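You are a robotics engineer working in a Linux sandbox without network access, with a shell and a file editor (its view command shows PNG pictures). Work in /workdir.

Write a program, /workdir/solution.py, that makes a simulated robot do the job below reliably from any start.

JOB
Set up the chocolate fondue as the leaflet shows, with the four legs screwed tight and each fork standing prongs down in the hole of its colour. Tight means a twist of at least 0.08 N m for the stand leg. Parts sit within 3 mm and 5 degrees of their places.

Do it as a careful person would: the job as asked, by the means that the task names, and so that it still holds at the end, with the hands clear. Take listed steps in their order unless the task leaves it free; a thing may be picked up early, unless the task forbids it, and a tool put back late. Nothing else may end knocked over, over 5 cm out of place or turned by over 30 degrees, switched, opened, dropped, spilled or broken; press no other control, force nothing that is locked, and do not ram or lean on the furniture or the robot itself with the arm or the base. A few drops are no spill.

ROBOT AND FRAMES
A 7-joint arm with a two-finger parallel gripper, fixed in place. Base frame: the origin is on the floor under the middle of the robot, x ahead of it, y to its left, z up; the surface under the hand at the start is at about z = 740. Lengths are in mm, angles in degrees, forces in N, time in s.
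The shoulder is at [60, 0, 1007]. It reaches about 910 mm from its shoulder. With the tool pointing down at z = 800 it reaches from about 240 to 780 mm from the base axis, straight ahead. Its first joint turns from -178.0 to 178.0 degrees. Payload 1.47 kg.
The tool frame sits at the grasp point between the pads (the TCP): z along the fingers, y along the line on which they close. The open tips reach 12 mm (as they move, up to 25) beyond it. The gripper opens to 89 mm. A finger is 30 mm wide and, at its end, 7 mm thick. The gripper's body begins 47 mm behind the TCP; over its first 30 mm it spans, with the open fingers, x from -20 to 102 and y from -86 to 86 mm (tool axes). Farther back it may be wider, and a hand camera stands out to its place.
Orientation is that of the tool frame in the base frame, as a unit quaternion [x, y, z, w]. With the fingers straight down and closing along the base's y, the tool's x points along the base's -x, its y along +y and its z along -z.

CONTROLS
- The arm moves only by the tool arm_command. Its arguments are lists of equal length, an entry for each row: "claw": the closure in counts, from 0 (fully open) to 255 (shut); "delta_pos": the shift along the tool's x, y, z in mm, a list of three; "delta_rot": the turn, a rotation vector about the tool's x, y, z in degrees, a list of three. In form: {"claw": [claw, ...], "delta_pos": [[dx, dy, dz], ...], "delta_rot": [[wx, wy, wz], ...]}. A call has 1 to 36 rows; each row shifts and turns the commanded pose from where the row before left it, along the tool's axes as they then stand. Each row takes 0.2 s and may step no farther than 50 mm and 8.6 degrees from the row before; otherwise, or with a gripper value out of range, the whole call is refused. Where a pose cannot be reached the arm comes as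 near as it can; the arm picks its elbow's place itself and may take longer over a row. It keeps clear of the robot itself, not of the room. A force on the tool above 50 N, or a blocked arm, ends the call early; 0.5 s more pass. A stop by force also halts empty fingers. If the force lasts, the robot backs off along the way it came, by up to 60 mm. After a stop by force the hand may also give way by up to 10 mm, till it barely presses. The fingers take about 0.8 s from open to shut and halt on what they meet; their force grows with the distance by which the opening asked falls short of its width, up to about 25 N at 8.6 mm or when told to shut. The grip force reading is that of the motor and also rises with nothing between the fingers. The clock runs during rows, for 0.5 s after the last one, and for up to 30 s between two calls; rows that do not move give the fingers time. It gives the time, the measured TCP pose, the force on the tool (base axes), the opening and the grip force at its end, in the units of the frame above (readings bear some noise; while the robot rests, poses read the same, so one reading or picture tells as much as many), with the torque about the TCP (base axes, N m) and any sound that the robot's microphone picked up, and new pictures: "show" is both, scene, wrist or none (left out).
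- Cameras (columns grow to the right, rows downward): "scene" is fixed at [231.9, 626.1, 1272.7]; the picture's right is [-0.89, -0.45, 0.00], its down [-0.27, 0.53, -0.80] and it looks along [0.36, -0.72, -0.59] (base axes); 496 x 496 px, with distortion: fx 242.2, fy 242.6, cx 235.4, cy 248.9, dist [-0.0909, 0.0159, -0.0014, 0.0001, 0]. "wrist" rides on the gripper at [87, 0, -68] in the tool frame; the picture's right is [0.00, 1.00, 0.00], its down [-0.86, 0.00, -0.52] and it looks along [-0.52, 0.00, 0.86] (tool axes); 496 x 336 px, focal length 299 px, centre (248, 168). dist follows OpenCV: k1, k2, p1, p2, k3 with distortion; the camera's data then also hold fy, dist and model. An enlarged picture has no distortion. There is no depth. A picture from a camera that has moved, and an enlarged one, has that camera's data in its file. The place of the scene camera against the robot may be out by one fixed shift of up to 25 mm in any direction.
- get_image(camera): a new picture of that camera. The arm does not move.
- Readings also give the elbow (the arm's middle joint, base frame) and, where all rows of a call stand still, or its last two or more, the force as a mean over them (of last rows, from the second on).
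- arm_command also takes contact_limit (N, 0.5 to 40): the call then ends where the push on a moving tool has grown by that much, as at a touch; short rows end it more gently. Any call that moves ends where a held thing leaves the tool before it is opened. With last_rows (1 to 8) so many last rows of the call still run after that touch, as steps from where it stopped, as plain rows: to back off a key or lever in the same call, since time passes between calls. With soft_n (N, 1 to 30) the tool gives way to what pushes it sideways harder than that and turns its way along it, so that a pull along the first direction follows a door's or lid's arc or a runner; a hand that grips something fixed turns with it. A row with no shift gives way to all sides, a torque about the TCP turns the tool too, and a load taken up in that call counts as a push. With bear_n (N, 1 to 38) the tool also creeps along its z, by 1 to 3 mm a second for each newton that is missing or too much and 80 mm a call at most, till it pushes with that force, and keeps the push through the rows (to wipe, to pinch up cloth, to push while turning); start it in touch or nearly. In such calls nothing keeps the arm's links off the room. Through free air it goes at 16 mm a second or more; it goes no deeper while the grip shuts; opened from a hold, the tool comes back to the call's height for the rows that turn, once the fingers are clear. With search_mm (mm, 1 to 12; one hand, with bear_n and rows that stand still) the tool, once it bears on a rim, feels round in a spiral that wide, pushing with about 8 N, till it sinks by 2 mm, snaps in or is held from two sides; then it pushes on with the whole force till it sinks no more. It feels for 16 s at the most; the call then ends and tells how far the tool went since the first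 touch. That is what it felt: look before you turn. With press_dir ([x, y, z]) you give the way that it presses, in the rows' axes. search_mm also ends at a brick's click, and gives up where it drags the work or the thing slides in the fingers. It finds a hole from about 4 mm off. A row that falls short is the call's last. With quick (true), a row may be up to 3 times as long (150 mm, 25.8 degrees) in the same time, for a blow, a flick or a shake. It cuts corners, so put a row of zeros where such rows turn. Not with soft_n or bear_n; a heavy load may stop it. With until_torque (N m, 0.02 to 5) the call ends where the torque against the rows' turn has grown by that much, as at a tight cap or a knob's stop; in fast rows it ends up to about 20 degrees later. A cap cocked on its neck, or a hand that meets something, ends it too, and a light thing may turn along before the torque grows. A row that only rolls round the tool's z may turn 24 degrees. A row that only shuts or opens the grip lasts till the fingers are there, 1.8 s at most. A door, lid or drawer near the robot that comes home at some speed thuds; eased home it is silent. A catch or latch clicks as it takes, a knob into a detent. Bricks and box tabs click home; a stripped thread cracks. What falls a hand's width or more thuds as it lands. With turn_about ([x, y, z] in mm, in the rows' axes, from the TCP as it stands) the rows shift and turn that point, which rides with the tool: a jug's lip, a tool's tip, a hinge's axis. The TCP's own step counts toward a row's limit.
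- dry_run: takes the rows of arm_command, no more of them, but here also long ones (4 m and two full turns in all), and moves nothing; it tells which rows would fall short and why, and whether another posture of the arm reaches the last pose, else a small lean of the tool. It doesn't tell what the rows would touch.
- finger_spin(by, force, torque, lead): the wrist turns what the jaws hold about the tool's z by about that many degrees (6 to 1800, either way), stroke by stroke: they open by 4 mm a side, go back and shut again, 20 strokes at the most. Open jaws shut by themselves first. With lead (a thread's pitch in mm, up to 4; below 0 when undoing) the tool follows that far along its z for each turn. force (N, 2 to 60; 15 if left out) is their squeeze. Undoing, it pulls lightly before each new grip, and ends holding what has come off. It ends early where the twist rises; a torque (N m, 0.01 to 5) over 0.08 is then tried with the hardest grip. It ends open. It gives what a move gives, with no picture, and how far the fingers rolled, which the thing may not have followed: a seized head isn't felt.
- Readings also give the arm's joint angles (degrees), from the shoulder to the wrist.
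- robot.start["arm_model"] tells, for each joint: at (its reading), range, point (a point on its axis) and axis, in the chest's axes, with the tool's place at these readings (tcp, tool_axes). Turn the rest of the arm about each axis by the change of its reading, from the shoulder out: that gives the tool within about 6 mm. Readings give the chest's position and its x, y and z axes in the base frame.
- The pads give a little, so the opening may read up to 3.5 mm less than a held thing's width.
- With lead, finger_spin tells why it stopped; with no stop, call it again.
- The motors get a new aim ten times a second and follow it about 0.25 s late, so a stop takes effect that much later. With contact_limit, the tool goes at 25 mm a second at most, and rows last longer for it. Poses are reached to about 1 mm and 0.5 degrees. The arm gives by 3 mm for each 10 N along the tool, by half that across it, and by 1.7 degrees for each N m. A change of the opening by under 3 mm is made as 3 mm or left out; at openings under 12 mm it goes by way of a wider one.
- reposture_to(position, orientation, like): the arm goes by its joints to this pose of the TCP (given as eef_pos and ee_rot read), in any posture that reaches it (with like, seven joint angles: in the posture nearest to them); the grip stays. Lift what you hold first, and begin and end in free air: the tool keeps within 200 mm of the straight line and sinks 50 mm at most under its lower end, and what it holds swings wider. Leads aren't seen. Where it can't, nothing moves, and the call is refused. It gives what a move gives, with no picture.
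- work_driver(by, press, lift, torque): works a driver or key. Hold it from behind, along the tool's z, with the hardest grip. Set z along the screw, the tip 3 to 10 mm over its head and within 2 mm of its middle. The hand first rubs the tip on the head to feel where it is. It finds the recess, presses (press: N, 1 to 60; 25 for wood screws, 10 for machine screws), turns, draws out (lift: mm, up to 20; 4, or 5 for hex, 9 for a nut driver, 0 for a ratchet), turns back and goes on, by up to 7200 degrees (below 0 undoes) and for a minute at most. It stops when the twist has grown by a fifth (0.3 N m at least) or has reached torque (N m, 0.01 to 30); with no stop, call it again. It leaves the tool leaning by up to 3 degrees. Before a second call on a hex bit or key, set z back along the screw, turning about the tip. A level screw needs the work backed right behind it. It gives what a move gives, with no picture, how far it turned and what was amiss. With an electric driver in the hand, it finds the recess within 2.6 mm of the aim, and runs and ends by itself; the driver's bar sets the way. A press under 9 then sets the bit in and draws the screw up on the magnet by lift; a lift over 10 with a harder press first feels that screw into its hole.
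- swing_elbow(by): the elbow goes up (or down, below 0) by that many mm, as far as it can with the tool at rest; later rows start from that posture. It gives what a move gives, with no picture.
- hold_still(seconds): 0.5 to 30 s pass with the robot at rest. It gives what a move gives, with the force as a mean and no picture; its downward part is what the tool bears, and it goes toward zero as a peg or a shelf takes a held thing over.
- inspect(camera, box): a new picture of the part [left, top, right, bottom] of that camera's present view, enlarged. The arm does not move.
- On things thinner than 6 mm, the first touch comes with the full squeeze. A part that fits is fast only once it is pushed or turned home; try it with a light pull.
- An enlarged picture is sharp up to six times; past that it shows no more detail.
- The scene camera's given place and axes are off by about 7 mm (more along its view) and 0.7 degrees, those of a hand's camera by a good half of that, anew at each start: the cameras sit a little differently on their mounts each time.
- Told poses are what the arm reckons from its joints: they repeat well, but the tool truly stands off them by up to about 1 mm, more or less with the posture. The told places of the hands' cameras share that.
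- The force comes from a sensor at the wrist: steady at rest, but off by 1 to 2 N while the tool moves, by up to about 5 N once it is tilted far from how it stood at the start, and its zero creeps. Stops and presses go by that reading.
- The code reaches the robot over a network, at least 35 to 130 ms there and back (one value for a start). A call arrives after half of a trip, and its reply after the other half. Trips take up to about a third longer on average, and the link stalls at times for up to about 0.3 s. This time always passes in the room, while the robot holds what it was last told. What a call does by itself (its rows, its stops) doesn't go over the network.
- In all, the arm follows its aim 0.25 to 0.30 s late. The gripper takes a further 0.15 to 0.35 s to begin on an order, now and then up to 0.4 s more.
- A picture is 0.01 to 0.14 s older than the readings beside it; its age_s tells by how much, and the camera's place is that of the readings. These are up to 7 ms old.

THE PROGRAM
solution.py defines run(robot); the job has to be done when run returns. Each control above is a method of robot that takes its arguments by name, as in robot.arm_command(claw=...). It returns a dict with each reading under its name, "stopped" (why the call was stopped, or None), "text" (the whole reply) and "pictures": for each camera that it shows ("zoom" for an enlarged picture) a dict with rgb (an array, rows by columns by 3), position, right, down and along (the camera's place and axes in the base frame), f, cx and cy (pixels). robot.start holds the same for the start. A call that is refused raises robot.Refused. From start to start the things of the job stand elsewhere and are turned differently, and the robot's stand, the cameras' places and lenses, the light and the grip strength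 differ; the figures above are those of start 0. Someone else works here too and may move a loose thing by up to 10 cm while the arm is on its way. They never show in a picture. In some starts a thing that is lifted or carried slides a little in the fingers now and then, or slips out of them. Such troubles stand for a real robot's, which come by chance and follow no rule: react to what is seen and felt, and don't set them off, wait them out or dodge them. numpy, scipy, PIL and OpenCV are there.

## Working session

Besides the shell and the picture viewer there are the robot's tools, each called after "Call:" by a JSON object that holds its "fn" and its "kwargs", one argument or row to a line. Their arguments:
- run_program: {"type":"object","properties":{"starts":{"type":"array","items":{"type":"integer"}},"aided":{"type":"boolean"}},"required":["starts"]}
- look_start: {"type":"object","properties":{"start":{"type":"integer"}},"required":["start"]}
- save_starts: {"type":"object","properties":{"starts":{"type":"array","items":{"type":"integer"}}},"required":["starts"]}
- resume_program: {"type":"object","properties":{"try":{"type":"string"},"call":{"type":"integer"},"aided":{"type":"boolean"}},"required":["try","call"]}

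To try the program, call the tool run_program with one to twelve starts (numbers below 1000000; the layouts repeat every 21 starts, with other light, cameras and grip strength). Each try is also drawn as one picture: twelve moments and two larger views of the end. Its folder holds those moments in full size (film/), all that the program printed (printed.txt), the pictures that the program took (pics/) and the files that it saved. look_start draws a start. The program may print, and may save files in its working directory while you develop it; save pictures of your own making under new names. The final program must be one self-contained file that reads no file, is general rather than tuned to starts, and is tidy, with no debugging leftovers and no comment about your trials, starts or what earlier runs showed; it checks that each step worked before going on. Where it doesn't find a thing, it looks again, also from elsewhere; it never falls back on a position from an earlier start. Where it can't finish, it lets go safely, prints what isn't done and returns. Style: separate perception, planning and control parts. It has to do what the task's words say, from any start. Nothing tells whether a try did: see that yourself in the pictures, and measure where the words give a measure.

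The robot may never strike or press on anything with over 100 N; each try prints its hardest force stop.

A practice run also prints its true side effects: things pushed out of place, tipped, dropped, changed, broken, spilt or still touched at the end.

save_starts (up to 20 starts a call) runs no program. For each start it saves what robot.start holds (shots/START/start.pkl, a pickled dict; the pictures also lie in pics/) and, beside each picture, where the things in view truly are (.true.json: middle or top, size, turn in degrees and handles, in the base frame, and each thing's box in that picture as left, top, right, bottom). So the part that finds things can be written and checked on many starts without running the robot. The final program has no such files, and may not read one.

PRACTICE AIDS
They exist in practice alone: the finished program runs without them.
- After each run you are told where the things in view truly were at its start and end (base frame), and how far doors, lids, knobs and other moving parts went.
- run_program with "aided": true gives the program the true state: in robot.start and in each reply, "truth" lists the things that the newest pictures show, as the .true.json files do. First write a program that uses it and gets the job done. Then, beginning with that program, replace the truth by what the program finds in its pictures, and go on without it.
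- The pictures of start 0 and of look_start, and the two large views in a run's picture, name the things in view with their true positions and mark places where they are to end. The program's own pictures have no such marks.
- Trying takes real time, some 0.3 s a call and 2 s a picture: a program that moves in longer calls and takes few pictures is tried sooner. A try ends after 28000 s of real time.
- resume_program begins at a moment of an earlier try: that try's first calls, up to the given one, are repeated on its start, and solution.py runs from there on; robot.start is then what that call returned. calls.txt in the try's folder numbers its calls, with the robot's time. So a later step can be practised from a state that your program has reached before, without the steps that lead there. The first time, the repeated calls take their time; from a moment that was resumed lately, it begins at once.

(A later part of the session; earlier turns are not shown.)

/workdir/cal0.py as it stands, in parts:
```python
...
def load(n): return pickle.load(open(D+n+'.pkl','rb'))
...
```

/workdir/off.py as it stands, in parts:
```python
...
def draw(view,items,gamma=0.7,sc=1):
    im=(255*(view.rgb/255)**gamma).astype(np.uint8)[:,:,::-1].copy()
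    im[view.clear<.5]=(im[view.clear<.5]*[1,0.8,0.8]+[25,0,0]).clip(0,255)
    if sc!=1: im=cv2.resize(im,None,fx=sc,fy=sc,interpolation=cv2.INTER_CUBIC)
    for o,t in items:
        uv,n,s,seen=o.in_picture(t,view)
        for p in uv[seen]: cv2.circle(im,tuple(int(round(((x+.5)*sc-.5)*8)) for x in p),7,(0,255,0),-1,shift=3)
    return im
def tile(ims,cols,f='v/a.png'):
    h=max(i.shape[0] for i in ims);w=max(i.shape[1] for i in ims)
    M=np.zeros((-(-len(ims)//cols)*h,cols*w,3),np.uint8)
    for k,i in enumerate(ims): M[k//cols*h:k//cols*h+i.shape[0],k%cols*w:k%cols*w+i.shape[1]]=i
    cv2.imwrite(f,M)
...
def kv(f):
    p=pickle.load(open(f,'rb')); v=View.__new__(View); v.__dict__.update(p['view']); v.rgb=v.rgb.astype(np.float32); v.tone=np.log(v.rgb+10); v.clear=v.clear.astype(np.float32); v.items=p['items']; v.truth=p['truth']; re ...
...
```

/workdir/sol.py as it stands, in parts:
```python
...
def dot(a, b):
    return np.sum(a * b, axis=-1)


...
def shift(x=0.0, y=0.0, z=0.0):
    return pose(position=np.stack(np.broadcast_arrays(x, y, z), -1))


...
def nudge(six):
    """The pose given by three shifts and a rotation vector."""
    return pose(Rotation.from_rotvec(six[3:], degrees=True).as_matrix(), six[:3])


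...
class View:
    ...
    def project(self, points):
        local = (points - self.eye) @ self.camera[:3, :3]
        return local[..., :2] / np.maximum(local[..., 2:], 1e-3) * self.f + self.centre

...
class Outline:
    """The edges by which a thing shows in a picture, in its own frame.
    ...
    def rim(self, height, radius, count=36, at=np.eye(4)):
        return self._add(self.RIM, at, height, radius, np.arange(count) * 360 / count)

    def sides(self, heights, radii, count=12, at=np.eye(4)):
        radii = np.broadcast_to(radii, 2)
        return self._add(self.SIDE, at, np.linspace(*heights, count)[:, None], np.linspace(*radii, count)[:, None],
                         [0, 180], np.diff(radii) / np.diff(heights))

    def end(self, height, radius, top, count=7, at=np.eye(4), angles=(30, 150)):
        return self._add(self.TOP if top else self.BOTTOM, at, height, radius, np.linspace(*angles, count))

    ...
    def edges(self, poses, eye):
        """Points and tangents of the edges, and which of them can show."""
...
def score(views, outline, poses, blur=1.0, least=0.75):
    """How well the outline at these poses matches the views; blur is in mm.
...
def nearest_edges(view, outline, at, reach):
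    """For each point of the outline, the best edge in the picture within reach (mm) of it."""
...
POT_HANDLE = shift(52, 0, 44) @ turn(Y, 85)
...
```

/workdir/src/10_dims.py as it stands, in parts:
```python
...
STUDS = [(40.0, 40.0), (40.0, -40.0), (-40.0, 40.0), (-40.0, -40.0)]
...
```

View /workdir/v/a.png

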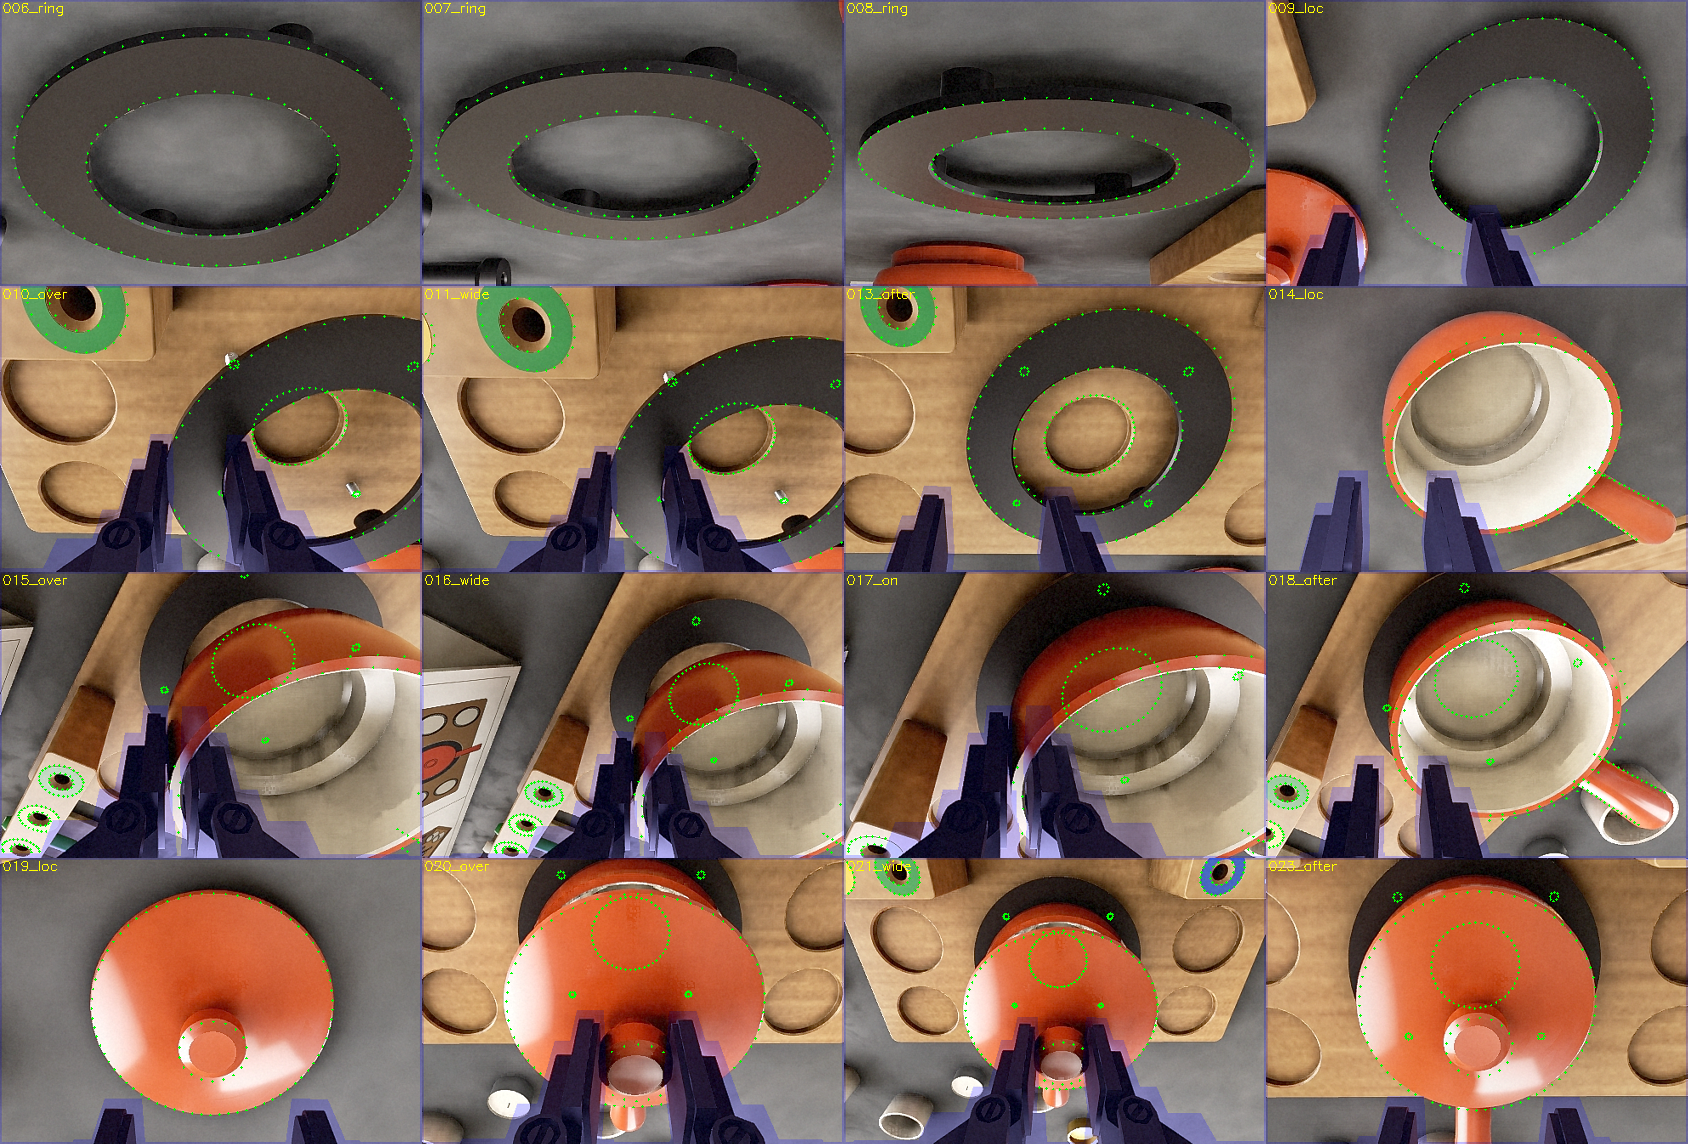

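```bash
cd /workdir && cat > dimfit.py <<'EOF'
from off import *
def G(run,*n): return [glob.glob(f'runs/{run}/v{k:03d}*')[0] for k in n]
def dimfit(make,p0,sp,groups,reaches=(3,2,1.5,1,.7,.5),psp=(.3,.3,.3,.2,.2,.2),gsp=(2,2,.01,.01,.01,1),idx=0,show=6):
    files=[f for g in groups for f in g]; gi=[i for i,g in enumerate(groups) for f in g]
    V=[kv(f) for f in files]; A=[v.items[idx][1] for v in V]; n=len(p0); p0=np.array(p0,float); sp=np.array(sp,float); psp=np.array(psp,float); gsp=np.array(gsp,float); m=n+6*len(groups)
    def at(x,i): return A[i]@nudge(x[n+6*gi[i]:n+6*gi[i]+6]*gsp)@nudge(x[m+6*i:m+6*i+6]*psp)
    x=np.zeros(m+6*len(V))
    for r in reaches:
        o=make(*(p0+x[:n]*sp)); M=[nearest_edges(v,o,at(x,i),r) for i,v in enumerate(V)]
        def res(x):
            o=make(*(p0+x[:n]*sp)); out=[]
            for i,(v,(f,nr,sc,w)) in enumerate(zip(V,M)):
                e=dot(v.project(o.edges(at(x,i),v.eye)[0])-f,nr)*sc/(r/4); out.append(np.sqrt(w*np.log1p(e*e))*np.sign(e))
            return np.concatenate(out+[x[:n]*.5,x[n:]*2])
        x=least_squares(res,x,max_nfev=10).x
    p=p0+x[:n]*sp; o=make(*p); print('dims',p)
    for i,v in enumerate(V): 
        d=at(x,i)-A[i]; print(files[i][-16:],at(x,i)[:3,3],v.tool[:3,:3].T@d[:3,3],'%.2f'%score([v],o,at(x,i),.3))
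    return [draw(v,[(o,at(x,i))],.6) for i,v in enumerate(V)][:show]
EOF
cat > t16.py <<'EOF'
from dimfit import *
R='013_start4'
ims=dimfit(lambda r,h,rk,hk,r2,h2:Outline().rim(h,r,72).rim(hk,rk,24).end(h2,r2,False,12,angles=(0,180)),[53,9,9.5,41,13,28],[1,2,1,1,1,3],[G(R,19,20,22)],show=3)
ims+=dimfit(lambda r,h,ri,hi:Outline().rim(h,r,72).rim(hi,ri,72),[68,13.4,43.6,13.4],[1,1,1,1],[G(R,6,7,8),G(R,9,10,12)],show=5)[1::2]
ims+=dimfit(lambda r,h,ri,hi:Outline().rim(h,r,72).rim(hi,ri,72).sides((8, 58), (9.0, 11.5), 16, POT_HANDLE),[52.4,62,48.85,62],[1,1,1,1],[G(R,14,16,17)],show=2)
ims+=dimfit(lambda r,h,ri,hi,rb:Outline().rim(h,r,48).rim(hi,ri,48).end(0,rb,False),[23.5,16,20.7,16,23.5],[1,1,1,1,1],[G('013_start1',6,7,9)],show=2)
ims+=dimfit(lambda r,rs,a,b,ra,rb:Outline().sides((104, 164), r, 16).sides((28, 96), rs, 10).end(a, ra, False, 6).end(b, rb, True, 6),[6,2,100,170,5,4],[1,1,1,1,1,1],[G('013_start2',5,6,8)],gsp=(2,2,2,.5,.5,.01),show=3)
tile(ims,4)
EOF
python3 t16.py
```

```text
dims [53.35  7.44  9.04 40.1  13.1  28.01]
rt4/v019_loc.pkl [465.88 190.39 739.98] [ 0.98 -0.08  0.02] 0.77
t4/v020_over.pkl [498.14 398.66 846.93] [ 1.36 -0.48  0.02] 0.66
art4/v022_on.pkl [497.9  399.81 817.38] [ 1.7  -0.96 -0.03] 0.54
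dims [68.2  13.78 43.22 12.8 ]
t4/v006_ring.pkl [592.27 116.77 739.89] [-1.04  0.5   0.58] 0.71
t4/v007_ring.pkl [592.63 116.68 740.23] [-1.39  0.35  0.65] 0.63
t4/v008_ring.pkl [592.51 116.78 739.68] [-0.84 -0.56  1.16] 0.64
rt4/v009_loc.pkl [592.32 116.71 740.17] [-0.04 -0.21 -0.17] 0.61
t4/v010_over.pkl [496.26 398.89 786.39] [-0.09 -1.04  0.08] 0.36
art4/v012_on.pkl [497.65 399.32 762.48] [-0.24 -1.09 -0.12] 0.39
dims [52.32 61.11 48.85 61.1 ]
rt4/v014_loc.pkl [772.93 255.11 739.98] [-0.36  0.58  0.02] 0.76
t4/v016_wide.pkl [496.84 398.68 798.57] [-0.57  0.31 -0.06] 0.22
art4/v017_on.pkl [497.04 397.87 763.59] [-0.47  0.16  0.03] 0.22
dims [23.47 15.57 20.71 15.63 23.19]
rt1/v006_loc.pkl [357.17 165.33 739.88] [-0.32 -0.    0.17] 0.83
t1/v007_over.pkl [537.07 341.62 779.4 ] [-0.38  1.05 -0.16] 0.63
art1/v009_on.pkl [537.17 342.25 755.91] [-0.31  0.74  0.04] 0.62
dims [  6.     1.59  99.23 168.8    4.56   3.56]
rt2/v005_loc.pkl [561.62 270.55 763.86] [-0.37 -0.34  0.23] 0.72
t2/v006_over.pkl [728.47 113.88 840.91] [-0.59 -0.57  0.28] 0.55
art2/v008_on.pkl [729.05 112.92 765.05] [-0.43 -0.53  0.22] 0.39
```

View /workdir/v/a.png

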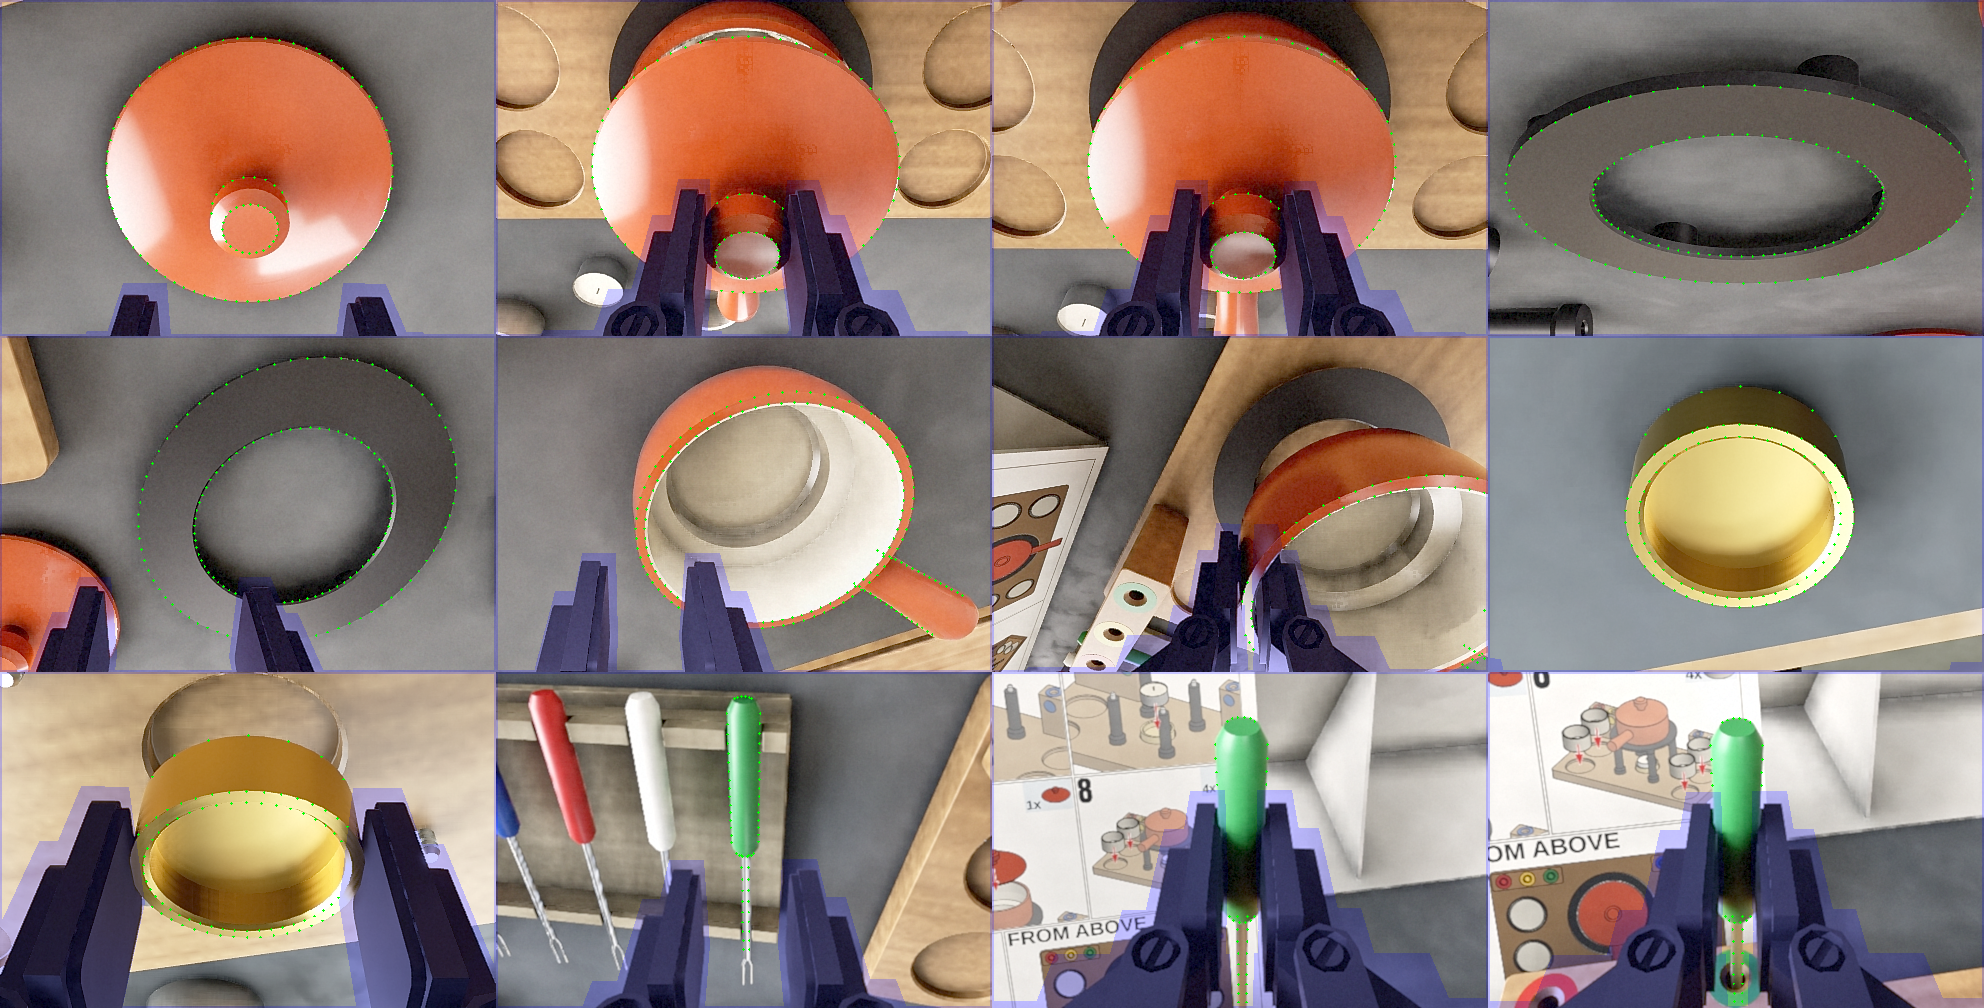

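```bash
cd /workdir && cat > t16.py <<'EOF'
from dimfit import *
import dimfit as D
def make(xa,xb,y,r,hx,y1,y2,y3,rc,s,hb):
    o=Outline().rim(21.7,rc,48)
    for x in (xa,xb):
        for k in (1,-1): o.rim(21.7,r,48,shift(x,k*y))
    for yy in (y1,y2,y3):
        for k in (1,-1): o.rim(hb,10.95,28,shift(hx,k*yy)).rim(hb,6,14,shift(hx,k*yy))
    for a,b in STUDS: o.rim(30,2.05,8,shift(a*s/40,b*s/40))
    return o
fs=G('013_start4',11,13,21)+G('013_start1',8,10)+G('012_start0',11,13)
ims=dimfit(make,[17.5,-52.5,126.7,29.2,73.5,84.2,118.3,152.4,25.2,40,84],[1,1,1,1,1,1,1,1,1,1,1],[[f] for f in fs if len(kv(f).items)>1],idx=1,reaches=(2,1.5,1,.7),psp=(.01,)*6,gsp=(2,2,2,.3,.3,.5))
tile(ims,3)
EOF
python3 t16.py; python3 - <<'EOF'
from off import *
c=pickle.load(open('cal7.pkl','rb')); print(type(c), glob.glob('runs/007_start0/*.pkl')[:40])
EOF
```

```text
dims [ 18.04 -52.51 126.64  28.49  73.56  84.72 118.74 152.4   25.21  40.2   84.18]
t4/v011_wide.pkl [498.03 398.7  739.99] [ 0.04 -0.09 -0.78] 0.23
4/v013_after.pkl [497.83 398.35 739.43] [-0.34  0.03 -0.23] 0.23
t4/v021_wide.pkl [497.64 398.59 738.92] [-0.32 -0.28  0.29] 0.42
t1/v008_wide.pkl [536.6  342.68 739.15] [-0.57  0.26  0.4 ] 0.15
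1/v010_after.pkl [537.42 343.01 739.28] [0.28 0.37 0.15] 0.10
t0/v011_over.pkl [635.27 -20.9  740.28] [ 0.23  0.39 -0.52] 0.23
<class 'tuple'> ['runs/007_start0/c8c.pkl', 'runs/007_start0/pot0.pkl', 'runs/007_start0/c7a.pkl', 'runs/007_start0/c2.pkl', 'runs/007_start0/c5a.pkl', 'runs/007_start0/pot1z.pkl', 'runs/007_start0/c3a.pkl', 'runs/007_start0/leg0.pkl', 'runs/007_start0/lid0z.pkl', 'runs/007_start0/hold0z.pkl', 'runs/007_start0/c4b.pkl', 'runs/007_start0/tea0.pkl', 'runs/007_start0/c5b.pkl', 'runs/007_start0/c2b.pkl', 'runs/007_start0/pot0z.pkl', 'runs/007_start0/c3.pkl', 'runs/007_start0/c4a.pkl', 'runs/007_start0/fork0.pkl', 'runs/007_start0/c2c.pkl', 'runs/007_start0/c7b.pkl', 'runs/007_start0/dish0z.pkl', 'runs/007_start0/c5.pkl', 'runs/007_start0/c1.pkl', 'runs/007_start0/c6c.pkl', 'runs/007_start0/c7.pkl', 'runs/007_start0/c1a.pkl', 'runs/007_start0/tea1.pkl', 'runs/007_start0/c3b.pkl', 'runs/007_start0/c8a.pkl', 'runs/007_start0/leg0z.pkl', 'runs/007_start0/c7c.pkl', 'runs/007_start0/fork0z.pkl', 'runs/007_start0/c0c.pkl', 'runs/007_start0/c2a.pkl', 'runs/007_start0/c6.pkl', 'runs/007_start0/hold1.pkl', 'runs/007_start0/c0.pkl', 'runs/007_start0/c1b.pkl', 'runs/007_start0/tea1z.pkl', 'runs/007_start0/dish1z.pkl']
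```

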